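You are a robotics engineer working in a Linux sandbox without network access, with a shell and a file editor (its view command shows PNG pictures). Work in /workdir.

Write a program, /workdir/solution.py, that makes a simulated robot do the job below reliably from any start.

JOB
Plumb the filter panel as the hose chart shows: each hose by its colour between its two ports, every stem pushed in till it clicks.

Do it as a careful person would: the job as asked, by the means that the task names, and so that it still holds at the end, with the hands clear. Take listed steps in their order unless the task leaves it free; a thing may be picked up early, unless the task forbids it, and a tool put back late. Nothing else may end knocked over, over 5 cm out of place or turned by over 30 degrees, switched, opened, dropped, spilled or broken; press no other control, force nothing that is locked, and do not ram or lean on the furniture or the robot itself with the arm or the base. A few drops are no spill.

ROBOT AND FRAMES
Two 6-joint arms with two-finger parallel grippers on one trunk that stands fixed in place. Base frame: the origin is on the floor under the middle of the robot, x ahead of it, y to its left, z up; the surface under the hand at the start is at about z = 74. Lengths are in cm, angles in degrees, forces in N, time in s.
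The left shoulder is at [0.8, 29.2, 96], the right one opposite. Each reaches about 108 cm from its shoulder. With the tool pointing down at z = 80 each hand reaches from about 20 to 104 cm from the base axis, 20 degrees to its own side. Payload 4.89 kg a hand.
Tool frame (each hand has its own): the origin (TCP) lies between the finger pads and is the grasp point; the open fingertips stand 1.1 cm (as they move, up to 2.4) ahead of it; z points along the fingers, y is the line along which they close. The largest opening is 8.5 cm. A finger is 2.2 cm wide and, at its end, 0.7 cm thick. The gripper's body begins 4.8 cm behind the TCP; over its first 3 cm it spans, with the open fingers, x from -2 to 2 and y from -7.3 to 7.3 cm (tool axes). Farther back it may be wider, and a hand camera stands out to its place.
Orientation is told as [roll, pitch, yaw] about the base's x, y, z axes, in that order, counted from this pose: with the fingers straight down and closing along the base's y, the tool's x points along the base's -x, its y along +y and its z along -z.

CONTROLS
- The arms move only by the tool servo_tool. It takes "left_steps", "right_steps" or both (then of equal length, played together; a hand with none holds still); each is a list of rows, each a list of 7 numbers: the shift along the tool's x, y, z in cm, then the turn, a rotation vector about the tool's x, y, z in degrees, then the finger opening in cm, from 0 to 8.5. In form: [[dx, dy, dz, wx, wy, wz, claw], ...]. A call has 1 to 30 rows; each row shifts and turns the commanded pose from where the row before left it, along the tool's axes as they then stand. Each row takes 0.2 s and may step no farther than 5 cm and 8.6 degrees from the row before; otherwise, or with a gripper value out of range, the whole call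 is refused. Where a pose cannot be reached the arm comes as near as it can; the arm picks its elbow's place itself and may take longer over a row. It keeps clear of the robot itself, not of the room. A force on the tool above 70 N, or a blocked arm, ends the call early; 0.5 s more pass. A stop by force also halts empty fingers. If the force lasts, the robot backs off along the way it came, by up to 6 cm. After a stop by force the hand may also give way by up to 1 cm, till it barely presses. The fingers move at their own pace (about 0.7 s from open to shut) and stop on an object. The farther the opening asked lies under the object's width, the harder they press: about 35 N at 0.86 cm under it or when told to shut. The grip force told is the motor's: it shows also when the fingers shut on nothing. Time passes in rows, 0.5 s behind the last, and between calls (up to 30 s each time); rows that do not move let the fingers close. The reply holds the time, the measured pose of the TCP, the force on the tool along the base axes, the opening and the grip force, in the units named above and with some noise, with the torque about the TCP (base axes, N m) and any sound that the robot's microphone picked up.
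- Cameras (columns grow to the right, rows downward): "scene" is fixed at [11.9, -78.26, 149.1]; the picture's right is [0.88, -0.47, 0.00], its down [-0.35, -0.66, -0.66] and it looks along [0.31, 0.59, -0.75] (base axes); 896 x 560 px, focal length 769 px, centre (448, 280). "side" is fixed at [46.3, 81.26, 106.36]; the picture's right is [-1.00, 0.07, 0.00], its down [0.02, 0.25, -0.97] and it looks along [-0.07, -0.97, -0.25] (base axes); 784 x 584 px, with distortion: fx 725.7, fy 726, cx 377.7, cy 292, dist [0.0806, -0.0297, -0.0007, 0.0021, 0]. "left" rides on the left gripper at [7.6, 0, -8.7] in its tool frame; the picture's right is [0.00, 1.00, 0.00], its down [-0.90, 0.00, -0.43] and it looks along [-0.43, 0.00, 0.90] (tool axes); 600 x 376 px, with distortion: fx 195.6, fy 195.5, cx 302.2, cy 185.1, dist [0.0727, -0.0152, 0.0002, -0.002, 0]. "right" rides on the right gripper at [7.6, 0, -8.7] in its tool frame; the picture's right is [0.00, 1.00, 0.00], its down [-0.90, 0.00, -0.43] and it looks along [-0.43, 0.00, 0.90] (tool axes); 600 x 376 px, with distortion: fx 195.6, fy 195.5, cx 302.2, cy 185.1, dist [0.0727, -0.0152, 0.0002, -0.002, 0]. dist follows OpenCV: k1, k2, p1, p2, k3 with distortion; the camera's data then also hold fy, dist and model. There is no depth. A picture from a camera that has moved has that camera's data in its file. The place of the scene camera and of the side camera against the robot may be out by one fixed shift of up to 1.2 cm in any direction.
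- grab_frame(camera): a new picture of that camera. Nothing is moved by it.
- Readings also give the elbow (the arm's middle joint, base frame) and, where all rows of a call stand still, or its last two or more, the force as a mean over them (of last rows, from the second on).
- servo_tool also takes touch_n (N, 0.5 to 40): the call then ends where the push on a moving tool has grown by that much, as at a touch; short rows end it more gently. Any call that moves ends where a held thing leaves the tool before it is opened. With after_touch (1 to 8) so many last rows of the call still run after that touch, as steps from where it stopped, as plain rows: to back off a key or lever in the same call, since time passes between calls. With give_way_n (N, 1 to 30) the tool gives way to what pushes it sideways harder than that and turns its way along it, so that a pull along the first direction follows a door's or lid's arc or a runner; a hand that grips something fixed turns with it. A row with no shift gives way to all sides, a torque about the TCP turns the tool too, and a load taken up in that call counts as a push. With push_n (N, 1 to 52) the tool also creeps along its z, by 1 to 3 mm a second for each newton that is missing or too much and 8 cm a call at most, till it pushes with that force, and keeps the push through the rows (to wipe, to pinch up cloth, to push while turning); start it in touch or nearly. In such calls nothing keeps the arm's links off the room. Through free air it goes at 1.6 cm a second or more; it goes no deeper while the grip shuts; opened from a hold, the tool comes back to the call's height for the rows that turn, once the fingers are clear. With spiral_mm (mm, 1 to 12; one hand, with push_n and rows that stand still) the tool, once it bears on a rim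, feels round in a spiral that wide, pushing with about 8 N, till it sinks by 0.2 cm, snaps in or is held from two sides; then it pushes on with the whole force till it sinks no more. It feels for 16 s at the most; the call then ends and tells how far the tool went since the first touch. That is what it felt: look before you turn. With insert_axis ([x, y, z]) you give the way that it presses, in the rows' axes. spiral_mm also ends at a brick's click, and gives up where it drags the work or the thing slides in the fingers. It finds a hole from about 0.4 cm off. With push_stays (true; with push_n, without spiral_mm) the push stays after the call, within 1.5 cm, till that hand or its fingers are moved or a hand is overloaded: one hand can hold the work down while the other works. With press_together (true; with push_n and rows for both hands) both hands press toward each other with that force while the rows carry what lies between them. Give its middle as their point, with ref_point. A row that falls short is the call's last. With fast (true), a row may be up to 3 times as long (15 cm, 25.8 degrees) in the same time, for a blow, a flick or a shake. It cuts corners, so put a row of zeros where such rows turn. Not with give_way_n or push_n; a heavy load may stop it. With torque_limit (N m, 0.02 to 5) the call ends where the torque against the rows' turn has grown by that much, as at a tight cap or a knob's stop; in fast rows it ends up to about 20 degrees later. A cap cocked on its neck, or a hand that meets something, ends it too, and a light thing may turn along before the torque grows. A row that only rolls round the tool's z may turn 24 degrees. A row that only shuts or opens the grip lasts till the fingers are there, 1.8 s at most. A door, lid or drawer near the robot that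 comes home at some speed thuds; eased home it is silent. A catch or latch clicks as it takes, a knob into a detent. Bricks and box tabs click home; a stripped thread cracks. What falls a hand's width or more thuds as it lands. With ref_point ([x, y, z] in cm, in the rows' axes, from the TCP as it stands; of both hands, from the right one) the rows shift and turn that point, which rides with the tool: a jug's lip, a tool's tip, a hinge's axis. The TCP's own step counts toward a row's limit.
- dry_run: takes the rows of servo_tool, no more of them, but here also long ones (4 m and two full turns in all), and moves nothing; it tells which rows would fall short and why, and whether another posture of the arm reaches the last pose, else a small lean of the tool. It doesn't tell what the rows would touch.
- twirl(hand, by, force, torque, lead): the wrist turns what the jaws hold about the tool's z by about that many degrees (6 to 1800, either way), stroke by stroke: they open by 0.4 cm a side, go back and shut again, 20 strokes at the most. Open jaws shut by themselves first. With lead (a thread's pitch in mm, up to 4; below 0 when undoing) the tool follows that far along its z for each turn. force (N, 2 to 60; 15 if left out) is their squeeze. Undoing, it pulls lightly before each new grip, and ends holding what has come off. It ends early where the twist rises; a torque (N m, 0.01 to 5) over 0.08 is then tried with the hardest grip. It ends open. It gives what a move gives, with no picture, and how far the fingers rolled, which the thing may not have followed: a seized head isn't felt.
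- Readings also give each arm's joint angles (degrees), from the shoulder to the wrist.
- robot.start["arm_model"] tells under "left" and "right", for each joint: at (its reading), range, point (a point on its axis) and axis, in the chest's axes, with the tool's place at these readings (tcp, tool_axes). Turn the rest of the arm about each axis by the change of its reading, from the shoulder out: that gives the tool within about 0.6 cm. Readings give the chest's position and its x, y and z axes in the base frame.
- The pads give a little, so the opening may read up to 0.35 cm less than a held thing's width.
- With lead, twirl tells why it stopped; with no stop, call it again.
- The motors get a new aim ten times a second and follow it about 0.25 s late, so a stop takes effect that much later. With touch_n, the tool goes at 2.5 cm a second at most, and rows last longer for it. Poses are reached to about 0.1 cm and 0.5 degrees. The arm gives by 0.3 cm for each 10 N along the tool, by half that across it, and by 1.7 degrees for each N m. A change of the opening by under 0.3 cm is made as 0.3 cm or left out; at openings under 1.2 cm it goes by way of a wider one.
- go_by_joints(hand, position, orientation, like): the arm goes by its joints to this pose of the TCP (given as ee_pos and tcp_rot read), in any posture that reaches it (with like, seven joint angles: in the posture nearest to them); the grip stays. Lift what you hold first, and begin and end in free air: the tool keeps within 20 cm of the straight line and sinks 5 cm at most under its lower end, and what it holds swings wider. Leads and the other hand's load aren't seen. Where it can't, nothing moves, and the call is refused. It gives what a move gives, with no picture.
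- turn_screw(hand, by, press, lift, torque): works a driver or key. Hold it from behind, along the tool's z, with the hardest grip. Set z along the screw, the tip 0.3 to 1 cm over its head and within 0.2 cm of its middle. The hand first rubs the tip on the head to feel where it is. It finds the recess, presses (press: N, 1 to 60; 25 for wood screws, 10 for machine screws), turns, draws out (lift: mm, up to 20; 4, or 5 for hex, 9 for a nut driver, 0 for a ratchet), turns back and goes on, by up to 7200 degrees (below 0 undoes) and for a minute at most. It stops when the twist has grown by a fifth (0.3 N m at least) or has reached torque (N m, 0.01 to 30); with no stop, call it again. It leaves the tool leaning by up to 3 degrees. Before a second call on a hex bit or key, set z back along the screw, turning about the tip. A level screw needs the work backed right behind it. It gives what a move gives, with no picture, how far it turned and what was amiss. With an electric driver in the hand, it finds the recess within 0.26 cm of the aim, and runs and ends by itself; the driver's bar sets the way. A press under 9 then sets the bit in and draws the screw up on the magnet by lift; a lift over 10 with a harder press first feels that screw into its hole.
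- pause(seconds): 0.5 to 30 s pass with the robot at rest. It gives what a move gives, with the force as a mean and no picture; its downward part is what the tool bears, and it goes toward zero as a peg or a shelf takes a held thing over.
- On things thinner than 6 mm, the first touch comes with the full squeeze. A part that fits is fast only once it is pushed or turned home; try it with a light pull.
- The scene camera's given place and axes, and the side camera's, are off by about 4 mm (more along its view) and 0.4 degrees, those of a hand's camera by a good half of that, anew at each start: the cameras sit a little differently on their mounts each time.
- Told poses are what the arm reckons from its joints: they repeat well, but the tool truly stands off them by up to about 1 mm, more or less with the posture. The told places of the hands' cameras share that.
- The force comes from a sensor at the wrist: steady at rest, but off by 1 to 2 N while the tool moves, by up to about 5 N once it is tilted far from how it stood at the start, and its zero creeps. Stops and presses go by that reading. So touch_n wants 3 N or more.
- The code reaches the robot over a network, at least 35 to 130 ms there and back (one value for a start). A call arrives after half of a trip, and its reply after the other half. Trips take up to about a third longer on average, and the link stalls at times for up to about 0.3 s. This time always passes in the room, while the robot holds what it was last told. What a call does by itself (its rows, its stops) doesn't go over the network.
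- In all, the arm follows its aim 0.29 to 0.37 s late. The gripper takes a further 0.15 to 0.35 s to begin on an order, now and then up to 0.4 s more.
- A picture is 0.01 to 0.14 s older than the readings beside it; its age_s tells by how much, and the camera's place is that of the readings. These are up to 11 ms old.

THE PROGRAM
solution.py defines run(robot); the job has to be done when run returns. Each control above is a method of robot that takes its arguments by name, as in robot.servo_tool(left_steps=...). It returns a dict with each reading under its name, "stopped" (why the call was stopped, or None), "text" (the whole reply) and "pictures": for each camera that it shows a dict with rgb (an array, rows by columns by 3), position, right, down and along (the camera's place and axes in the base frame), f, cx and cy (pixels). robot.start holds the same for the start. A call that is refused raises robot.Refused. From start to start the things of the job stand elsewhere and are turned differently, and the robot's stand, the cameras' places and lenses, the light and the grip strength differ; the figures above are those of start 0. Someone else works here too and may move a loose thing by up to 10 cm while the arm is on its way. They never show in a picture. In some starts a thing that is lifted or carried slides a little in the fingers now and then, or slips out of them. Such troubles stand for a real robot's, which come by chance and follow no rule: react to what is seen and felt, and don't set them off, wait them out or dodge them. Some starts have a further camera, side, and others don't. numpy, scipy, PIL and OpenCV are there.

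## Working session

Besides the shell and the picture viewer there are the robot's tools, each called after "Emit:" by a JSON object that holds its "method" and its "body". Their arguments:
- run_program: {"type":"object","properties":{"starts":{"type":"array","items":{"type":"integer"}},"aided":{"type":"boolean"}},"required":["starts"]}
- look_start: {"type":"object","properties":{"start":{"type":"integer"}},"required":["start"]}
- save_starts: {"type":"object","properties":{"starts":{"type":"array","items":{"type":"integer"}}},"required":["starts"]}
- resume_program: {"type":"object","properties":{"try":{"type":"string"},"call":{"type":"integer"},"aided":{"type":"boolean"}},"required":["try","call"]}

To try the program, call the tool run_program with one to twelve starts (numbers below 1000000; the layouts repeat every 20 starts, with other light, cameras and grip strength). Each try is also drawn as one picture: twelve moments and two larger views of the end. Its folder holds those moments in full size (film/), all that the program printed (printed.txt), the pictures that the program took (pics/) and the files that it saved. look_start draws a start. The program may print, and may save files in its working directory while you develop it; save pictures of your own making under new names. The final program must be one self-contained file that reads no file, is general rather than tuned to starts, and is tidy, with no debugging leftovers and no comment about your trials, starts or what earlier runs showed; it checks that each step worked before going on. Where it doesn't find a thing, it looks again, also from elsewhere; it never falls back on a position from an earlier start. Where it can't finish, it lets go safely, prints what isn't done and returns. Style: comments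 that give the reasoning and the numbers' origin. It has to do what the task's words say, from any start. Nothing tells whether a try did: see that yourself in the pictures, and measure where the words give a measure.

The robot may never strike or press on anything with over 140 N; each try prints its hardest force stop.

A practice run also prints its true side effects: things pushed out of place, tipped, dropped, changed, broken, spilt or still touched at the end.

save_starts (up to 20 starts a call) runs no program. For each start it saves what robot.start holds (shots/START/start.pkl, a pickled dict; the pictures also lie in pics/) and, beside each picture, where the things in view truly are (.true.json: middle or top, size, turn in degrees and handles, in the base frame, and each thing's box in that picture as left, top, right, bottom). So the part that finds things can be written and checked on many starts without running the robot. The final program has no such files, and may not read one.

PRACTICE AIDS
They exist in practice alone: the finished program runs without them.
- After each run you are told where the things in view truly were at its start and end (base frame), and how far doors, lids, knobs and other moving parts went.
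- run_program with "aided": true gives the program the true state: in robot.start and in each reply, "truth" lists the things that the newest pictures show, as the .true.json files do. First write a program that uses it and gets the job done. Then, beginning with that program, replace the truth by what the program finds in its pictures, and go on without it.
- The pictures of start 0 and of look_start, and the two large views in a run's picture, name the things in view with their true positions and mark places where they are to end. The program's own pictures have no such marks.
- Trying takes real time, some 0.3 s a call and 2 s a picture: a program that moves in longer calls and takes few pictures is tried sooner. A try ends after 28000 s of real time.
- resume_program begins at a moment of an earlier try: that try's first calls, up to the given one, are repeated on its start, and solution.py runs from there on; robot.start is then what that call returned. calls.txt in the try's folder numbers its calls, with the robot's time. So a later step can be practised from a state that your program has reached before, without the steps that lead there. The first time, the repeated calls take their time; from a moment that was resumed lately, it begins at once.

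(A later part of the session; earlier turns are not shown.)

```bash
cd /workdir; ls; wc -l src/*; cat build.sh; cat src/z_main.py
```

```text
__pycache__
build.sh
dev
pics
rb.sh
runs
shots
solution.py
src
start0
v
   128 src/a_head.py
    78 src/b_view.py
   138 src/c_arm.py
   113 src/d_panel.py
    64 src/e_chart.py
   139 src/f_room.py
   126 src/g_plugs.py
   150 src/h_hoses.py
   311 src/i_plans.py
   517 src/z_main.py
  1764 total
#!/bin/bash
# build.sh [extra files]: library (+ main unless extra files are given) -> solution.py
cd /workdir
cat src/[a-y]_*.py > dev/lib.py
if [ $# -gt 0 ]; then cat dev/lib.py "$@" > solution.py; else cat dev/lib.py src/z_*.py > solution.py; fi
python3 -m py_compile solution.py && wc -l solution.py


# ------------------------------------------------------------------------------------------------------------ the job
MOST_SHIFTS = 6                         # of loose hoses, for one link


class Plumber:
    def __init__(self, robot):
        self.arms = [Arm(robot, 'left'), Arm(robot, 'right')]
        self.room = Room(self.arms)
        self.working = None
        self.put_back = None            # how to get rid of what the hand holds, should the step fail
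        self.may_have_dropped = False
        self.links = []

    @property
    def panel(self):
        return self.room.panel

    # ---- getting about
    def go(self, arm, pose, load=NO_LOAD):
        """Move through free air to the pose; False if there is no way there."""
        path = self.room.route(arm, pose, load)
        if path is None or not arm.gets_through(path):
            return False
        self.arrive(arm, pose, arm.follow(path))
        return True

    def move(self, arm, *poses, **options):
        self.arrive(arm, poses[-1], arm.move(*poses, **options))

    def arrive(self, arm, pose, stopped):
        if stopped or arm.distance(pose) > 1.5:
            raise Trouble(f'the {arm.name} arm did not get through: {stopped or "it fell short"}')

    def take(self, arm, *poses, radius=BODY_RADIUS):
        """Bring the open fingers round a plug and shut them. A touch on the way stops the hand before it shoves
        anything; near the end it is likely to be the next plug, which a little more force wedges aside."""
        if arm.move(*poses, step=0.5, touch_n=6) and 0.2 < arm.distance(poses[-1]) < 1.2:
            arm.move(shifted(poses[-1], 0.3 * unit(poses[-1][:3] - arm.pose[:3])), poses[-1], step=0.2, touch_n=10)
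        if arm.distance(poses[-1]) > 0.4:
            raise Trouble('the fingers met something on their way')
        arm.grip(0.)
        self.check_hold(arm, radius)

    def check_hold(self, arm, radius=BODY_RADIUS):
        width = float(arm.read('grip_width'))
        if abs(width - 2 * radius) > 0.28:
            raise Trouble(f'the fingers are {width:.1f} cm apart instead of {2 * radius:.1f}')

    def park(self, arm):
        if np.linalg.norm(arm.pose - arm.rest) > 3 and not self.go(arm, arm.rest):
            raise Trouble(f'the {arm.name} arm has no way back')

    def use(self, arm):
        """Only one arm works at a time."""
        if arm is not self.working:
            self.park(self.arms[arm is self.arms[0]])
            self.working = arm

    def look_round(self, arm, choices):
        """One view for each list of poses, from the first of them that the arm can get to."""
        self.use(arm)
        return [arm.look() for poses in choices
                if any(self.go(arm, pose) for pose, room in zip(poses, self.room.clearance(arm, poses)) if room > 1.2)]

    # ---- panel and chart
    def find_panel(self, arm):
        """Look down on the table, first where the panel last was, until it is in plain view."""
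        spots = ([self.panel.origin[:2]] if self.panel else []) + [(54, 0), (66, 0), (48, 12), (48, -12), (72, 12), (72, -12)]
        height = self.panel.origin[2] if self.panel else NOMINAL_TABLE + PORT_HEIGHT
        for spot in spots:
            for view in self.look_round(arm, [[camera_pose(np.r_[spot, height], distance, pitch, 0) for distance in (34, 39) for pitch in (8, -5)]]):
                panel, score = search_panel(view, height)
                print('   found', round(score, 2), panel.place.round(2))
                if score > 0.45:
                    if self.panel is None or np.abs(panel.place - self.panel.place).max() > 0.7:    # else the finer place stays
                        self.room.panel = panel
                    return view
        raise Trouble('the panel was not found')

    def calibrate(self, arm):
        """See the ports from three sides, which tells the panel's place from the error in the camera's mount."""
        pictures = []
        for distance in (24, 30):
            choices = [[camera_pose(self.panel.to_base([0, y * arm.side + yaw / 25, 0]), distance, pitch, self.panel.yaw + yaw)
                        for y in (0, 5, 10, 15) for pitch in ((25, 5, -15) if yaw else (5, -15))] for yaw in (-90, 0, 90)[::arm.side]]
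            pictures += [view.picture for view in self.look_round(arm, choices)]
            panel, mount, sightings, error = fit_panel(pictures, self.panel, np.zeros(6), PORTS, True)
            if sightings >= 18 and error < 0.6:
                self.room.panel, arm.mount = panel, mount
                return
        raise Trouble(f'the {arm.name} camera does not see the ports clearly')

    def follow_panel(self, arm, views):
        """The panel stands loose, so its place is checked on the empty ports in every fitting picture."""
        empty = [port for port in PORTS if not any(port in link.seated for link in self.links)]
        panel, _, sightings, error = fit_panel([view.picture for view in views], self.panel, arm.mount, empty)
        print('   panel', sightings, round(error, 2), (panel.place - self.panel.place).round(2))
        if sightings:
            self.room.panel = panel
        return sightings

    def study_chart(self, arm):
        views = []
        for y, distances in ((3, (40, 46, 52, 58)), (14, (40, 46, 52)), (-8, (40, 46, 52)), (3, (50, 56))):
            views += self.look_round(arm, [[camera_pose(self.panel.to_base([31, y, 7]), distance, pitch, self.panel.yaw)
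                                            for distance in distances for pitch in (-52, -45)]])
            place, score = search_chart(views[-1:], self.panel) if views else (None, 0)
            if score > 0.5:
                self.room.chart = place
                lines = read_chart(views, place)
                if 2 * len(lines) == len(PORTS):
                    # From left to right, so that the hand always has the still empty part of the panel to lean over.
                    # A hose that spans another one's port comes after it.
                    lines.sort(key=lambda line: [-min(PORTS[port][1] for port in line[1:]), max(PORTS[port][1] for port in line[1:])])
                    self.links = [Link(*line) for line in lines]
                    return
        raise Trouble('the chart could not be read')

    # ---- loose hoses
    def survey(self, side):
        """The views of the table on one side of the panel (1 left, -1 right, 0 the middle), and the hoses that lie there."""
        arm = self.arms[side < 0] if side else self.working
        if side:
            choices = [[camera_pose(self.panel.to_base([x - back, side * y, -PORT_HEIGHT]), distance, pitch, self.panel.yaw + 90 * side)
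                        for back in (0, 5, 10, 15) for distance in (26, 31, 37) for pitch in (8, 23, -7)]
                       for x, y in ((-14, 20), (-14, 30), (-14, 40), (12, 40), (12, 30), (12, 20))]
            middle, heights = 29 * side, (0.7, 1.6)
        else:
            choices = [[camera_pose(self.panel.to_base([x, y * arm.side, -4]), distance, pitch, self.panel.yaw + yaw)
                        for distance in (30, 35, 40) for yaw in (90 * arm.side, 0) for pitch in (8, -7)]
                       for x, y in ((-10, 14), (-10, 0), (-10, -14), (6, -14), (6, 0), (6, 14))]
            middle, heights = 0, np.arange(0.7, 8, 0.9)
        views = self.look_round(arm, choices)
        if len(views) < 2:
            return views, []
        places = np.vstack([level_grid([0, middle, z - PORT_HEIGHT], (36, 28), 0.3).reshape(-1, 3) for z in heights])
        places = self.panel.to_base(places[(side == 0) | (np.abs(places[:, :2]) > [8.5, 15]).any(1)])
        above = replace(self.room, standing={}).distance(places)        # a plug rests on something, or on a hose that does
        return views, search_hoses(views, places[(above > 0.4) & (above < 1.7)], self.panel.table)

    def find_hoses(self, link):
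        """Views and hoses of a part of the table that has a hose for the link. The side of its ports is looked at first,
        unless a hose may have fallen on the panel."""
        side = 1 if max(PORTS[port][1] for port in link.ports) >= 0 else -1
        for part in (0, side, -side) if self.may_have_dropped else (side, 0, -side):
            views, hoses = self.survey(part)
            print(' survey', part, [(hose.colour, len(hose.plugs), round(float(hose.burden(hoses).max()), 1)) for hose in hoses])
            if any(hose.colour == link.colour for hose in hoses):
                return views, hoses
            self.may_have_dropped &= part != 0
        raise Trouble('no hose of that colour is to be seen')

    def look_closer(self, arm, plug, views):
        """A lying plug's pose after a last look from just above it."""
        view = arm.look(PALM_ROW)
        plug = fit_plug([view, *views], plug, 0.15, 4)
        if fit_plug([view], plug, 0.03, 1).score < 0.4:
            raise Trouble('the hose is no longer where it was')
        flat = Plug(plug.colour, [*plug.middle[:2], self.panel.table + BODY_RADIUS], plug.axis * [1, 1, 0])
        flat = fit_plug([view, *views], flat, np.array([0.1, 0.1, 0]), np.array([0, 0, 2]))
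        on_table = flat.score > plug.score - 0.05 or max(plug.tip[2], plug.root[2]) < flat.middle[2] + 0.4
        return flat if on_table else plug

    def pick(self, arm, grasp, opening, views, hoses):
        self.use(arm)
        arm.grip(opening)
        pose = grasp.pose
        if not self.go(arm, shifted(pose, 5 * UP)):
            raise Trouble('there is no way to the hose')
        if grasp.radius == BODY_RADIUS:
            plug = self.look_closer(arm, grasp.plug, views)
            pose = grasp.hold.pose(plug.tip, plug.axis, UP)
            print('   pick', plug.middle.round(2), plug.axis.round(2))
        self.put_back = lambda: self.lay_down(arm, grasp, hoses)
        self.take(arm, shifted(pose, 2 * UP), pose, radius=grasp.radius)

    def lay_down(self, arm, grasp, hoses):
        for pose in plan_laying(self.room, arm, grasp, hoses):
            if self.go(arm, shifted(pose, 6 * UP), grasp.load()):
                print('   lay', self.panel.to_panel(pose[:3]).round(1), pose[3:].round())
                self.check_hold(arm, grasp.radius)
                arm.move(pose, step=0.6, touch_n=8)
                arm.grip(2 * grasp.radius + 1)
                self.put_back = None
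                return self.move(arm, shifted(arm.pose, 6 * UP))
        raise Trouble('there is no place for the hose')

    def shift_hose(self, link, views, hoses):
        """Lift a hose out of a heap, or from where it lies badly, and lay it on a free spot."""
        arm, grasp, opening, upending = plan_shift(self.room, self.arms, link, hoses)
        print(' shift', arm.name, grasp.hose.colour, grasp.plug.middle.round(1), grasp.radius, grasp.hold.slant, opening, len(upending))
        self.pick(arm, grasp, opening, views, hoses)
        self.move(arm, *upending, shifted([grasp.pose, *upending][-1], 9 * UP), step=1.2)
        self.check_hold(arm, grasp.radius)
        self.lay_down(arm, grasp, hoses)

    def spread_legs(self, arm, pose):
        """Open the fingers between a hose's legs. The table's friction keeps its plugs apart."""
        self.use(arm)
        arm.grip(0.)
        if not self.go(arm, shifted(pose, 4 * UP)):
            raise Trouble('there is no way to the hose')
        arm.move(shifted(pose, -0.1 * UP), step=0.4, touch_n=5)
        arm.grip(4.2)
        self.move(arm, shifted(pose, 6 * UP))

    def make_ready(self, link, views, hoses, free):
        """Do something about a hose whose plugs cannot be taken as it lies. A finger needs 2.9 cm between two plugs."""
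        link.shifts += 1
        link.failures += link.shifts > MOST_SHIFTS
        for hose in free:
            if np.linalg.norm(hose.plugs[0].body - hose.plugs[1].body) < 2.9 and link.shifts % 3:
                if plan := plan_spreading(self.room, self.arms, hose):
                    print(' spread', plan[1].round(1))
                    return self.spread_legs(*plan)
        self.shift_hose(link, views, hoses)

    # ---- plugs into ports
    def press(self, arm, hold, mouth, idle):
        """Push the plug home; True if it clicked, which takes 20 to 30 N.

        Each step aims at a force straight down, because the arm gives sideways under load and that would jam the stem.
        idle is the force that the sensor told before the plug touched."""
        clicks, aim = arm.sounds.count('snap'), arm.pose[:3]
        for push in (16, 23, 28, 33, 38, 44):
            aim += arm.lean(push * UP - (arm.read('ft_force') - idle))
            print('    lean', (point_of(arm.pose, hold.tip) - mouth).round(2), (arm.read('ft_force') - idle).round(), arm.read('grip_width'))
            if arm.sounds.count('snap') > clicks or point_of(arm.pose, hold.tip)[2] < mouth[2] - STEM_LENGTH - 0.3:
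                break                   # it is home, or it slides in the fingers
        arm.move(shifted(arm.pose, arm.pose[:3] - aim))         # takes the aim back to where the tool is
        print('   push', (point_of(arm.pose, hold.tip) - mouth).round(2), 'snap' * (arm.sounds.count('snap') > clicks))
        return arm.sounds.count('snap') > clicks

    def tap_for_bore(self, arm, hold, mouth, yaw):
        """Tap on the port's top until the stem's tip sinks into the bore's chamfer. Sliding it about instead would
        pivot the plug in the fingers."""
        for along, across in TAPS:
            spot = mouth + along * heading(yaw) + across * heading(yaw + 90)
            arm.move(shifted(arm.pose, 0.35 * UP), hold.upright(spot + 0.35 * UP, yaw), hold.upright(spot - 0.6 * UP, yaw),
                     step=0.12, touch_n=5)
            print('    tap', round(along, 2), round(across, 2), round(point_of(arm.pose, hold.tip)[2] - mouth[2], 2))
            if point_of(arm.pose, hold.tip)[2] < mouth[2] - 0.1:
                return True
        return False

    def seat(self, arm, hold, link, port, yaw):
        """Push the held plug into the port below it until it clicks, and let go."""
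        self.check_hold(arm)
        view = arm.look()
        sightings = self.follow_panel(arm, [view])
        mouth, planned = self.panel.port(port), hold
        if not sightings and looks_into(view, mouth) and link.failures < 2:     # later on it is put down to glare
            raise Trouble(f'{port} is not where it was')
        slants = [planned.slant + pivot for pivot in (0, 7, -7)]
        while slants:
            # The plug may have slid in the fingers. A touch on the port's rim tells by how much.
            hold = hold.corrected(hold.tip, slants.pop(0))
            rim = mouth + 0.6 * heading(yaw + 90)
            self.move(arm, hold.upright(rim + 0.9 * UP, yaw), pivot=hold.tip, step=0.5, touch_n=10)
            idle = arm.read('ft_force')
            touched = arm.move(hold.upright(rim - UP, yaw), step=0.12, touch_n=5)
            self.check_hold(arm)
            slide = point_of(arm.pose, hold.tip)[2] - mouth[2]
            print('   rim', np.round([slide, hold.slant], 2), arm.read('ft_force').round())
            if not touched:
                break
            hold = hold.corrected(hold.tip + slide * hold.axis, hold.slant)
            if not self.tap_for_bore(arm, hold, mouth, yaw):
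                break
            arm.servo(np.zeros((3, 6)), push_n=12, spiral_mm=3, insert_axis=hold.axis.tolist(), ref_point=hold.tip.tolist())
            print('   feel', (point_of(arm.pose, hold.tip) - mouth).round(2), (arm.reading['stopped'] or '')[28:60])
            offset = point_of(arm.pose, hold.tip) - mouth
            if not (0.25 < -offset[2] < CATCH + 0.3 and np.linalg.norm(offset[:2]) < 0.9):
                break                   # the tip is still on the rim, or has slipped off it
            hold = hold.corrected(hold.tip - offset * [1, 1, 0] @ tool_axes(arm.pose[3:]), hold.slant)
            if -offset[2] > CATCH - 0.15:
                return self.push_home(arm, hold, link, port, yaw, idle)
            # A stem that leans by more than about 5 degrees jams half way. It can only have pivoted between the pads,
            # 3 cm above its tip, so the tip's place tells which slant to try next.
            likely = planned.slant + np.degrees((hold.tip - planned.tip) @ planned.side / 3)
            slants.sort(key=lambda slant: abs(slant - likely))
            self.move(arm, shifted(arm.pose, UP * (mouth + UP - point_of(arm.pose, hold.tip))), step=0.6)
        raise Trouble(f'the plug does not go into {port}')

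    def push_home(self, arm, hold, link, port, yaw, idle):
        """Click a plug in that stands on the port's catch, and let go. If it is held askew or slides in the fingers, the
        port holds it while they move up to push on its back."""
        mouth = self.panel.port(port)
        if not self.press(arm, hold, mouth, idle):
            arm.grip(OPEN)
            hold = PUSHING_HOLD
            self.take(arm, hold.upright(mouth - CATCH * UP, yaw), radius=TUBE_RADIUS)
            if not self.press(arm, hold, mouth, idle):
                raise Trouble(f'the plug does not click into {port}')
        link.seated.append(port)
        self.put_back = None
        self.let_go(arm, hold)

    def let_go(self, arm, hold):
        arm.grip(OPEN)
        arm.move(*way_off(arm.pose, hold))

    def first_end(self, link):
        views, hoses = self.find_hoses(link)
        # A hose under another one would take it along. Shifting does not go on for ever, though.
        free = [hose for hose in hoses if hose.colour == link.colour and len(hose.plugs) == 2
                and (hose.burden(hoses).max() < 0.35 or link.shifts >= MOST_SHIFTS)]
        options = []
        for hold in (Hold(), Hold(45), Hold(57)):
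            ways = plan_first_end(self.room, self.arms, link, hold) if free else []
            for hose in free:
                for plug, hang in zip(hose.plugs, np.sign(hose.turning) * np.array([1, -1])):
                    grasp = Grasp(hose, plug, hold)
                    for arm in self.arms:
                        extra, opening = grasp.cost(self.room, arm, hoses)
                        options += [(cost + extra + 10 * hose.overhang(plug) + link.whim(), arm, grasp, opening, port, yaw, hang)
                                    for cost, *way, port, yaw in ways if way == [arm, hang] and extra < np.inf]
            if options:
                break
        else:
            return self.make_ready(link, views, hoses, free)
        cost, arm, grasp, opening, port, yaw, hang = min(options, key=lambda option: option[0])
        print(' first', len(hoses), round(cost), arm.name, grasp.plug.middle.round(1), opening, port, round(yaw), hang, hold.slant)
        self.pick(arm, grasp, opening, views, hoses)
        self.move(arm, shifted(arm.pose, 9 * UP), step=2.5)
        self.check_hold(arm)
        if not self.go(arm, hold.upright(self.panel.port(port) + 6 * UP, yaw), hold.load(hang)):
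            raise Trouble(f'there is no way to {port}')
        link.out, link.seen = heading(yaw + 90 * hang), None
        self.seat(arm, hold, link, port, yaw)

    def find_hanging(self, arm, link):
        """The free plug of a hose with one end seated, and the views of it. If it does not hang where it should, the
        hose is looked at as a whole and followed from its seated end."""
        port = link.seated[0]
        anchor, seated = self.panel.port(port), self.taken_mouths()
        guess, views = hanging_plug(link.colour, hanging_line(anchor, link.out)), []
        for pose in plan_views(self.room, arm, link, port, guess.root, 4):
            views += self.look_round(arm, [[pose]])
            if len(views) >= 2:
                plug, rating = search_hanging(views, guess, seated, self.room)
                print(' hanging', arm.name, len(views), round(rating, 2), plug.middle.round(2))
                if rating > 0.55 - 0.05 * len(views) and np.linalg.norm(plug.middle - guess.middle) < 1.5:
                    link.seen = None
                    return plug, views
        whole = self.look_round(arm, [[pose] for pose in plan_views(self.room, arm, link, port, anchor + 6 * UP + 3 * link.out, 4, 29)])
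        own = Plug(link.colour, anchor + SHOULDER * UP, -UP)
        guess = tube_end(whole + views, own, seated)
        print(' traced', len(whole), guess.middle.round(1), guess.axis.round(2))
        views += whole + self.look_round(arm, [[pose] for pose in plan_views(self.room, arm, link, port, guess.root, 2)])
        plug, rating = search_hanging(views, guess, seated, self.room)
        print(' strayed', len(views), round(rating, 2), plug.middle.round(2))
        if rating < 0.15:
            raise Trouble('the hanging plug is not to be seen')
        first, second = (trace_tube(views, end, HALF_STEPS)[0][0] for end in (own, plug))
        link.seen = self.panel.to_panel(np.vstack([own.body, first, second[::-1]]))
        return plug, views

    def second_end(self, link):
        first, hold = link.seated[0], DEEP_HOLD
        line = hanging_line(self.panel.port(first), link.out)
        arm = min(self.arms, key=lambda arm: 4 * (arm is not self.working)
                  + plan_second_end(self.room, arm, link, hanging_plug(link.colour, line), first, line)[0])
        self.use(arm)
        arm.grip(OPEN)
        plug, views = self.find_hanging(arm, link)
        self.note_hoses()
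        self.follow_panel(arm, views)
        cost, grasp, carry = plan_second_end(self.room, arm, link, plug, first, link.line(self.panel))
        print(' second', round(min(cost, 999)), cost < np.inf and (grasp[3:].round(), carry[-1][5]))
        if cost == np.inf:
            return self.rehang(link, plug)
        if not self.go(arm, before_grasp(grasp, 6)):
            raise Trouble('there is no way to the hanging plug')
        plug = search_hanging(views + [arm.look(PALM_ROW)], plug, self.taken_mouths(), self.room)[0]
        print(' final', plug.middle.round(2), plug.axis.round(2))
        grasp = hold.pose(plug.tip, plug.axis, tool_axes(grasp[3:]) @ hold.side)
        self.take(arm, before_grasp(grasp, 4), grasp)
        carry.insert(0, shifted(grasp, 1.5 * UP + 0.5 * unit((plug.middle - line[0]) * [1, 1, 0])))
        self.put_back = lambda: arm.move(*carry[np.argmin([arm.distance(pose) for pose in carry])::-1], grasp,
                                         pivot=hold.tip, touch_n=10)
        self.move(arm, *carry, pivot=hold.tip, step=2.5)
        self.seat(arm, hold, link, link.other(first), carry[-1][5])

    def rehang(self, link, plug):
        """Bring a hanging plug out of a gap that is too narrow for the fingers. Higher up, at its tube, there is room."""
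        link.failures += 1
        plans = {arm: plan_rehanging(self.room, arm, link, plug) for arm in self.arms}
        arm = min(plans, key=lambda arm: plans[arm][0])
        cost, (start, grasp, *carry, end) = plans[arm]
        print(' rehang', arm.name, round(cost, 1), grasp.round(1), carry[-1].round(1))
        self.use(arm)
        arm.grip(NARROW)
        if cost == np.inf or not self.go(arm, start):
            raise Trouble('the hanging plug cannot be reached')
        self.take(arm, grasp, radius=TUBE_RADIUS)
        self.move(arm, *carry, step=1.2, touch_n=8)         # a harder pull could draw the seated plug out
        link.seen = None
        arm.grip(NARROW)
        self.move(arm, end)

    def taken_mouths(self):
        return np.array([self.panel.port(port) for link in self.links for port in link.seated])

    def note_hoses(self):
        """Tell the room how the hoses stand on the panel."""
        self.room.standing = {link: self.panel.to_panel(link.line(self.panel)) for link in self.links if link.seated}

    # ---- checking and mending
    def recover(self):
        """Put back what the hand holds, and get the hand into free air."""
        arm, put_back, self.put_back = self.working, self.put_back, None
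        if put_back and arm.opening == 0:
            if arm.grip(0.) > 0.3:
                arm.move(shifted(arm.pose, 4 * UP), step=1.5)
                with suppress(Trouble):
                    put_back()
            else:
                self.may_have_dropped = True
        arm.grip(OPEN)
        arm.move(shifted(arm.pose, 3 * UP - 3 * tool_axes(arm.pose[3:])[:, 2]), step=2)

    def review(self):
        """Look where the panel is and what its ports have in them, and push home a plug that stands loose."""
        arm = self.working
        above = self.find_panel(arm)
        views = self.look_round(arm, [[camera_pose(self.panel.to_base([0, y, 0]), distance, pitch, self.panel.yaw + yaw + more)
                                       for distance in (28, 33, 38) for pitch in (-35, -22) for more in (0, -np.sign(yaw) * 15)]
                                      for y, yaw in ((-10, 60), (-8, 10), (8, -10), (10, -60))[::-arm.side]])
        self.follow_panel(arm, [above, *views])
        for link in [link for link in self.links if link.seated or link.failures]:
            for port in link.ports:
                rise = plug_rise(views, link.colour, self.panel.port(port))
                print('   review', port, port in link.seated, rise)
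                if (rise is not None and rise < 0.15) if port in link.seated else rise is None:
                    continue
                closer = self.look_round(self.working, [[pose] for pose in plan_views(self.room, self.working, link, port, self.panel.port(port) + 2.6 * UP, 3)])
                rise = plug_rise(closer if len(closer) > 1 else closer + views, link.colour, self.panel.port(port))
                print('   closer', port, len(closer), rise)
                if port in link.seated and (rise is None or rise > 0.3):
                    link.seated.remove(port)
                if port not in link.seated and rise is not None:
                    self.push_again(link, port, rise)
        self.note_hoses()

    def push_again(self, link, port, rise):
        """Take a plug that stands in its port, and push it home."""
        mouth, hold, yaws = self.panel.port(port), PUSHING_HOLD, np.arange(-180., 180, 15)
        room = self.room.including(link, [mouth - 5 * UP])
        costs = np.array([seat_costs(room, arm, hold, port, yaws) + link.whim(len(yaws)) for arm in self.arms])
        which, best = np.unravel_index(costs.argmin(), costs.shape)
        arm, pose = self.arms[which], hold.upright(mouth + (rise + 0.3 - STEM_LENGTH) * UP, yaws[best])
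        self.use(arm)
        arm.grip(OPEN)
        near, far = way_off(pose, hold)
        if not self.go(arm, far):
            raise Trouble(f'there is no way to the plug in {port}')
        idle = arm.read('ft_force')
        self.take(arm, near, pose, radius=TUBE_RADIUS)
        if self.press(arm, hold, mouth, idle) or rise < 0.3:        # one that is already home does not click again
            link.seated.append(port)
        self.let_go(arm, hold)

    def prepare(self):
        left, right = self.arms
        self.find_panel(right)
        self.calibrate(right)
        self.study_chart(right)
        self.calibrate(left)

    def work(self):
        """One step after the other. The panel is reviewed after any trouble, and at the end. A link that keeps failing
        waits for the others, and is given up in the end."""
        sure = True
        for _ in range(60):
            link = min([link for link in self.links if len(link.seated) < 2 and link.failures < 8],
                       key=lambda link: link.failures // 4, default=None)
            if link is None and sure:
                return
            pops = sum(arm.sounds.count('pop') for arm in self.arms)
            print(' ##', link, sure, round(self.working.reading['t']))
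            try:
                if not sure:
                    self.review()
                elif link.seated:
                    self.second_end(link)
                else:
                    self.first_end(link)
                sure = (not sure or any(len(link.seated) < 2 for link in self.links)) and pops == sum(arm.sounds.count('pop') for arm in self.arms)
            except Trouble as trouble:
                print(f'{link or "last check"}: {trouble}')
                if link:
                    link.failures += 1
                self.recover()
                sure = not sure         # a review that fails is not repeated at once
            self.note_hoses()

    def finish(self):
        """Take both hands away, and tell what is not done."""
        for arm in self.arms:
            with suppress(Trouble):
                self.park(arm)
        for link in self.links:
            if len(link.seated) < 2:
                print(f'Not done: {link}')


def run(robot):
    plumber = Plumber(robot)
    try:
        plumber.prepare()
        plumber.work()
    except Trouble as trouble:
        print(f'The job is not finished: {trouble}')
    plumber.finish()
```

```bash
cd /workdir; cat src/a_head.py src/b_view.py src/c_arm.py
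```

```text
"""Plumb the filter panel as its hose chart shows.

Each hose is a springy U with a plug at both ends. One plug is taken off the table and clicked into its port. The
other one then hangs beside it; it is found by the hand camera, taken, and clicked into the second port.
Lengths are in cm, angles in degrees, forces in N, all in the robot's base frame unless a comment says otherwise.
"""
from contextlib import suppress
from dataclasses import dataclass, field, replace
from itertools import combinations, product

import cv2
import numpy as np
from scipy.optimize import least_squares
from scipy.sparse.csgraph import dijkstra
from scipy.spatial import cKDTree
from scipy.spatial.transform import Rotation

# ---------------------------------------------------------------------------------------------------- the equipment
# Panel frame: origin between the pump's ports at the height of the port tops, x toward the chart, y to the left.
# The sizes of the panel and the hoses are measured in calibrated hand-camera pictures.
PORTS = {'FEED': (-5.6, 18), 'SEDIMENT IN': (5.6, 12), 'SEDIMENT OUT': (-5.6, 12), 'CARBON IN': (5.6, 6),
         'CARBON OUT': (-5.6, 6), 'PUMP IN': (5.6, 0), 'PUMP OUT': (-5.6, 0), 'MEMBRANE IN': (5.6, -6),
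         'PURE': (0, -6), 'WASTE': (-5.6, -6), 'METER IN': (5.6, -12), 'METER OUT': (-5.6, -12),
         'TANK': (5.6, -18), 'DRAIN': (-5.6, -18)}
PORT_GRID = np.array([(x, y, 0) for x, y in PORTS.values()], float)
PORT_HEIGHT = 7.2                       # port tops above the table
POST_RADIUS = 1.25                      # of the post round each port
CARTRIDGES = [(12, -3.9, 2.1), (6, -3.9, 2.1), (0, -3.9, 2.3), (-6, -3.9, 2.1), (-12, -4.6, 1.4)]       # y, z, radius
PLATE = (10.5, 21.6, 1.0)               # half depth, half width and thickness of the base plate
STOCK_CORNER = (24, -70, -9), (60, -33, 4.5)    # room for the carton behind, from the panel's origin along the base's axes
NOMINAL_TABLE = 74.0                    # from the robot's description; the panel's measured height replaces it

BODY_RADIUS, BODY_LENGTH = 0.7, 2.6     # a plug's coloured body
STEM_RADIUS, STEM_LENGTH = 0.32, 1.6    # its white stem, which goes into the port up to the body
PLUG_LENGTH = BODY_LENGTH + STEM_LENGTH
CATCH = 1.05                            # so far it slides in freely; the rest takes a push
TUBE_RADIUS, TUBE_LENGTH = 0.3, 28.8
COLOURS = ('red', 'yellow', 'blue', 'black')

UP = np.array([0., 0., 1.])


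class Trouble(Exception):
    """A step did not work out; the text says how."""


# ---------------------------------------------------------------------------------------------------------- geometry
FINGERS_DOWN = np.diag([-1., 1., -1.])


def unit(v):
    v = np.asarray(v, float)
    return v / np.maximum(np.linalg.norm(v, axis=-1, keepdims=True), 1e-12)


def heading(degrees):
    """The level unit vector (or vectors) with this azimuth."""
    a = np.radians(degrees)
    return np.stack([np.cos(a), np.sin(a), np.zeros_like(a)], -1)


def azimuth(v):
    v = np.asarray(v)
    return np.degrees(np.arctan2(v[..., 1], v[..., 0]))


def wrapped(degrees):
    return (np.asarray(degrees) + 180) % 360 - 180


def angle_between(a, b):
    return np.degrees(np.arccos(np.clip(np.sum(unit(a) * unit(b), -1), -1, 1)))


def about_z(degrees):
    return Rotation.from_euler('z', degrees, degrees=True).as_matrix()


def tool_axes(angles):
    """Roll, pitch and yaw as the robot tells them -> matrix whose columns are the tool's axes."""
    return Rotation.from_euler('xyz', angles, degrees=True).as_matrix() @ FINGERS_DOWN


def tool_angles(axes):
    return Rotation.from_matrix(axes @ FINGERS_DOWN).as_euler('xyz', degrees=True)


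def pose_with(point, at, angles):
    """The pose (x, y, z, roll, pitch, yaw) in which this point of the tool frame lies at the given place."""
    return np.r_[at - tool_axes(angles) @ point, angles]


def point_of(pose, point):
    return pose[:3] + np.asarray(point) @ tool_axes(pose[3:]).T


def shifted(pose, by):
    return pose + np.r_[by, 0, 0, 0]


def segment_distance(points, a, b):
    along = np.clip((points - a) @ (b - a) / np.sum((b - a) ** 2), 0, 1)
    return np.linalg.norm(points - a - along[..., None] * (b - a), axis=-1)


def box_distance(points, low, high):
    gap = np.maximum(np.asarray(low) - points, points - np.asarray(high))
    return np.linalg.norm(np.maximum(gap, 0), axis=-1) + np.minimum(gap.max(-1), 0)


def first_in_cell(coordinates, count):
    """Marks the first few rows that fall into each unit cell."""
    cells = np.round(coordinates) @ 257. ** np.arange(coordinates.shape[1])
    order = np.argsort(cells, kind='stable')
    marks = np.zeros(len(cells), bool)
    marks[order] = np.arange(len(cells)) - np.searchsorted(cells[order], cells[order]) < count
    return marks


def climb(score, spreads, rounds):
    """The offsets that maximise score(offsets, round), by cross-entropy search from zero with the given spreads."""
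    random = np.random.default_rng(0)
    mean, spread = np.zeros(len(spreads)), np.diag(np.square(spreads))
    for number in range(rounds):
        guesses = random.multivariate_normal(mean, spread, 220)
        best = guesses[np.argsort(score(guesses, number))[-30:]]
        mean, spread = best.mean(0), 0.25 * spread + np.cov(best.T)
    return mean

# ----------------------------------------------------------------------------------------------------------- cameras
CAMERA = np.array([7.6, 0., -8.7])      # the hand camera's place in the tool frame
FINGER_ROW = 210                        # the fingers never reach above this row of its picture
PALM_ROW = 335                          # between them it sees down to this one


class View:
    """One picture with its camera. mount corrects the told place: a shift and a turn in the camera's own axes."""

    def __init__(self, picture, mount, last_row=FINGER_ROW):
        self.picture, self.rgb, self.last_row = picture, picture['rgb'], last_row
        u, _, vt = np.linalg.svd(np.array([picture['right'], picture['down'], picture['along']], float))
        self.centre = np.array(picture['position'], float) + mount[:3] @ u @ vt
        self.axes = Rotation.from_rotvec(mount[3:]).as_matrix() @ u @ vt
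        self.focal = np.array([picture['f'], picture.get('fy', picture['f'])], float)
        self.middle = np.array([picture['cx'], picture['cy']], float)
        self.distortion = np.array(picture.get('dist', np.zeros(5)), float)
        self.maps = {}

    def tint(self, colour):
        """How strongly each pixel shows the colour, scaled so that a hose or stem stands about 1 above the table.

        The hues are differences of channels over the brightest one, which neither shade nor exposure changes much."""
        if colour not in self.maps:
            r, g, b = self.rgb.astype(np.float32).transpose(2, 0, 1)
            top = np.maximum(np.maximum(r, g), b) + 25
            self.maps[colour] = {
                'red': lambda: np.clip((r - g - np.abs(g - b)) / top / 0.5, 0, 1.2),
                'yellow': lambda: np.clip((np.minimum(r, g) - b - np.abs(r - g) / 2) / top / 0.35, 0.1, 1.3),
                'blue': lambda: np.clip((b - r) / top / 0.6, -0.25, 1.2),
                'black': lambda: -np.log(top) / 0.75,
                'white': lambda: np.log(np.minimum(np.minimum(r, g), b) + 25) / 0.7}[colour]()
        return self.maps[colour]

    def streaks(self, colour):
        """The tint above that of the surroundings, for things up to about 3 cm wide."""
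        if ('streaks', colour) not in self.maps:
            tint = cv2.GaussianBlur(self.tint(colour), (0, 0), 0.7)
            self.maps['streaks', colour] = cv2.morphologyEx(tint, cv2.MORPH_TOPHAT, np.ones((19, 19)))
        return self.maps['streaks', colour]

    def shows(self, points):
        """Whether the points lie in the picture, above the fingers."""
        column, row = np.moveaxis(self.pixel(points), -1, 0)
        return (column > 5) & (column < self.rgb.shape[1] - 6) & (row > 5) & (row < self.last_row)

    def pixel(self, points):
        """Column and row of each point. What lies far outside the view is held at the picture's outskirts."""
        q = (np.asarray(points, float) - self.centre) @ self.axes.T
        depth = np.maximum(q[..., 2], 1e-3)
        x, y = np.clip(q[..., 0] / depth, -1.8, 1.8), np.clip(q[..., 1] / depth, -1.2, 1.2)
        k1, k2, p1, p2, k3 = self.distortion
        r2 = x * x + y * y
        gain = 1 + r2 * (k1 + r2 * (k2 + r2 * k3))
        return np.stack([x * gain + 2 * p1 * x * y + p2 * (r2 + 2 * x * x),
                         y * gain + 2 * p2 * x * y + p1 * (r2 + 2 * y * y)], -1) * self.focal + self.middle

    def sample(self, image, points):
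        """The image's values where the points appear."""
        pixels = self.pixel(points).astype(np.float32)
        flat = np.pad(pixels.reshape(-1, 2), ((0, -pixels[..., 0].size % 1024), (0, 0))).reshape(-1, 1024, 2)
        values = cv2.remap(image, flat, None, cv2.INTER_LINEAR, borderMode=cv2.BORDER_REPLICATE)
        return values.reshape(-1, *image.shape[2:])[:pixels[..., 0].size].reshape(pixels.shape[:-1] + image.shape[2:])


def level_grid(middle, half, step):
    """Points on the level plane through middle; the first index runs along x, the second along y."""
    x, y = (np.arange(-round(h / step), round(h / step) + 1) * step for h in half)
    return np.stack(np.broadcast_arrays(x[:, None], y[None, :], 0.), -1) + middle


def camera_pose(target, distance, pitch, yaw):
    """The hand pose that shows the target from this distance, 18 degrees above the picture's middle.

    That is the middle of the part of the picture that the fingers leave free."""
    return pose_with(CAMERA + distance * np.array([-0.13, 0., 0.99]), target, [0., pitch, yaw])



# -------------------------------------------------------------------------------------------------------------- arms
GIVE = np.array([0.025, 0.025, 0.042])  # cm per N along the tool's axes, measured while pushing a plug


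class Arm:
    """One arm with its gripper and camera. A pose is x, y, z, roll, pitch, yaw of the tool."""

    def __init__(self, robot, name):
        self.robot, self.name = robot, name
        self.side = 1 if name == 'left' else -1
        self.rest = np.array([42, 58 * self.side, 112, 0, 0, 0.])   # out of the other arm's way and out of its pictures
        self.mount = np.zeros(6)
        self.reading = robot.start
        self.opening = min(8.5, float(self.read('grip_width')))
        self.sounds = ''
        model, chest = robot.start['arm_model'][name], np.array(robot.start['chest axes'], float)
        used = [i for i, axis in enumerate(model['axis']) if np.any(axis)]
        self.joint_axes = unit(np.array(model['axis'])[used] @ chest)
        self.joint_points = np.array(model['point'])[used] @ chest + robot.start['chest position']
        self.model_joints = np.array(model['at'])[used]
        self.model_pose = self.pose
        # The joints stop about 5 degrees inside their ranges. The hand would meet the shoulder if the upper arm leant
        # back further, and the arm keeps its posture only if elbow and wrist stay clear of their straight positions.
        self.limits = np.array(model['range'], float)[used] + [7, -7]
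        self.limits[1:3, 0], self.limits[4] = (-40, 20), (16, 164)
        tcp, _, points, _ = self.forward(self.inverse(self.rest)[0])
        base, shoulder, elbow, wrist = points[0, :4]
        self.resting_links = [(shoulder, elbow + shoulder - base), (elbow, wrist), (wrist, tcp[0])]

    def read(self, what):
        return np.array(self.reading[f'{self.name}_{what}'], float)

    @property
    def pose(self):
        return np.r_[self.read('ee_pos'), self.read('tcp_rot')]

    def distance(self, pose):
        return np.linalg.norm(self.pose[:3] - pose[:3])

    # ---- kinematics
    def forward(self, joints):
        """For each row of joint angles: TCP, tool axes, and a point on each joint's axis with that axis."""
        turn, shift = np.tile(np.eye(3), (len(joints), 1, 1)), np.zeros((len(joints), 3))
        points, axes = [], []
        for point, axis, angle in zip(self.joint_points, self.joint_axes, np.radians(joints - self.model_joints).T):
            points.append(turn @ point + shift)
            axes.append(turn @ axis)
            step = Rotation.from_rotvec(axes[-1] * angle[:, None]).as_matrix()
            turn, shift = step @ turn, np.einsum('nij,nj->ni', step, shift - points[-1]) + points[-1]
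        return (turn @ self.model_pose[:3] + shift, turn @ tool_axes(self.model_pose[3:]),
                np.stack(points, 1), np.stack(axes, 1))

    def inverse(self, poses):
        """Joint angles for each pose in the arm's usual posture, and whether they were found (damped Newton)."""
        poses = np.atleast_2d(poses)
        goal_axes = tool_axes(poses[:, 3:])
        joints = np.tile(self.model_joints, (len(poses), 1))
        base = self.joint_points[0]
        swing = wrapped(azimuth(poses[:, :3] - 24 * goal_axes[:, :, 2] - base) - azimuth(self.model_pose[:3] - base))
        joints[:, 0] -= self.side * swing
        joints[:, 5] += self.side * (poses[:, 5] - self.model_pose[5] - swing)
        for _ in range(14):
            tcp, axes, points, lines = self.forward(joints)
            error = np.c_[poses[:, :3] - tcp, 30 * Rotation.from_matrix(goal_axes @ axes.transpose(0, 2, 1)).as_rotvec()]
            if np.abs(error).max() < 0.02:
                break
            jacobian = np.concatenate([np.cross(lines, tcp[:, None] - points), 30 * lines], 2)
            step = np.linalg.solve(jacobian @ jacobian.transpose(0, 2, 1) + np.eye(6), jacobian @ error[..., None])
            joints += np.degrees(step[..., 0] / np.maximum(1, np.abs(step).max(1) / 0.4))
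        joints[:, 5] = wrapped(joints[:, 5])
        return joints, np.abs(error).max(1) < 0.1

    # ---- motion
    def servo(self, rows, **options):
        try:
            self.reading = self.robot.servo_tool(**self.steps(rows), **options)
        except self.robot.Refused as refusal:
            raise Trouble(f'the robot refused a move: {refusal}')
        self.sounds += f" {self.reading.get('heard') or ''}"
        return self.reading['stopped']

    def steps(self, rows):
        return {f'{self.name}_steps': [[float(value) for value in row] + [float(self.opening)] for row in rows]}

    def rows(self, path):
        """The rows that lead from the present pose through a path of poses."""
        poses = np.vstack([self.pose, path])
        axes = tool_axes(poses[:, 3:])
        shifts = np.einsum('nji,nj->ni', axes[:-1], np.diff(poses[:, :3], axis=0))
        return np.c_[shifts, Rotation.from_matrix(axes[:-1].transpose(0, 2, 1) @ axes[1:]).as_rotvec(degrees=True)]

    def gets_through(self, path):
        """Whether the robot's own check, which knows its body, passes a path."""
        rows = self.rows(path[np.unique(np.linspace(0, len(path) - 1, 30).round().astype(int))])
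        try:
            return 'fall short' not in self.robot.dry_run(**self.steps(rows))['text']
        except self.robot.Refused:
            return False

    def follow(self, path, **options):
        """Play a path of poses, one for each row. Returns why the robot stopped early, or None."""
        for first in range(0, len(path), 30):
            rows = self.rows(path[first:first + 30])
            rows[:, :3] /= np.maximum(1, np.linalg.norm(rows[:, :3], axis=1, keepdims=True) / 4.95)     # the limits of a row
            rows[:, 3:] /= np.maximum(1, np.linalg.norm(rows[:, 3:], axis=1, keepdims=True) / 8.55)
            if stopped := self.servo(rows, **options):
                return stopped
        return None

    def move(self, *poses, pivot=np.zeros(3), step=2., **options):
        """Go through the poses, with the pivot (a point of the tool frame) on straight lines."""
        path = []
        for a, b in zip([self.pose, *poses], poses):
            turn = wrapped(b[3:] - a[3:])
            swept = np.linalg.norm(turn) + 0.5 * abs(turn[0])
            start, end = point_of(a, pivot), point_of(b, pivot)
            length = np.linalg.norm(end - start) + np.radians(swept) * np.linalg.norm(pivot)
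            count = int(np.ceil(max(length / step, swept / 7.5, 1)))
            angles = np.linspace(a[3:], a[3:] + turn, count + 1)[1:]
            path.append(np.c_[np.linspace(start, end, count + 1)[1:] - tool_axes(angles) @ pivot, angles])
        return self.follow(np.vstack(path), **options)

    def lean(self, force):
        """Shift the aim by as much as the arm gives under this force (base axes) on the tool. Returns that shift."""
        axes = tool_axes(self.pose[3:])
        self.servo([np.r_[-GIVE * (force @ axes), 0, 0, 0]])
        return axes @ (-GIVE * (force @ axes))

    def grip(self, opening):
        """Set the fingers and return the width that they come to."""
        self.opening = opening
        self.servo([np.zeros(6)])
        return float(self.read('grip_width'))

    def look(self, last_row=FINGER_ROW):
        return View(self.robot.grab_frame(camera=self.name)['pictures'][self.name], self.mount, last_row)
```

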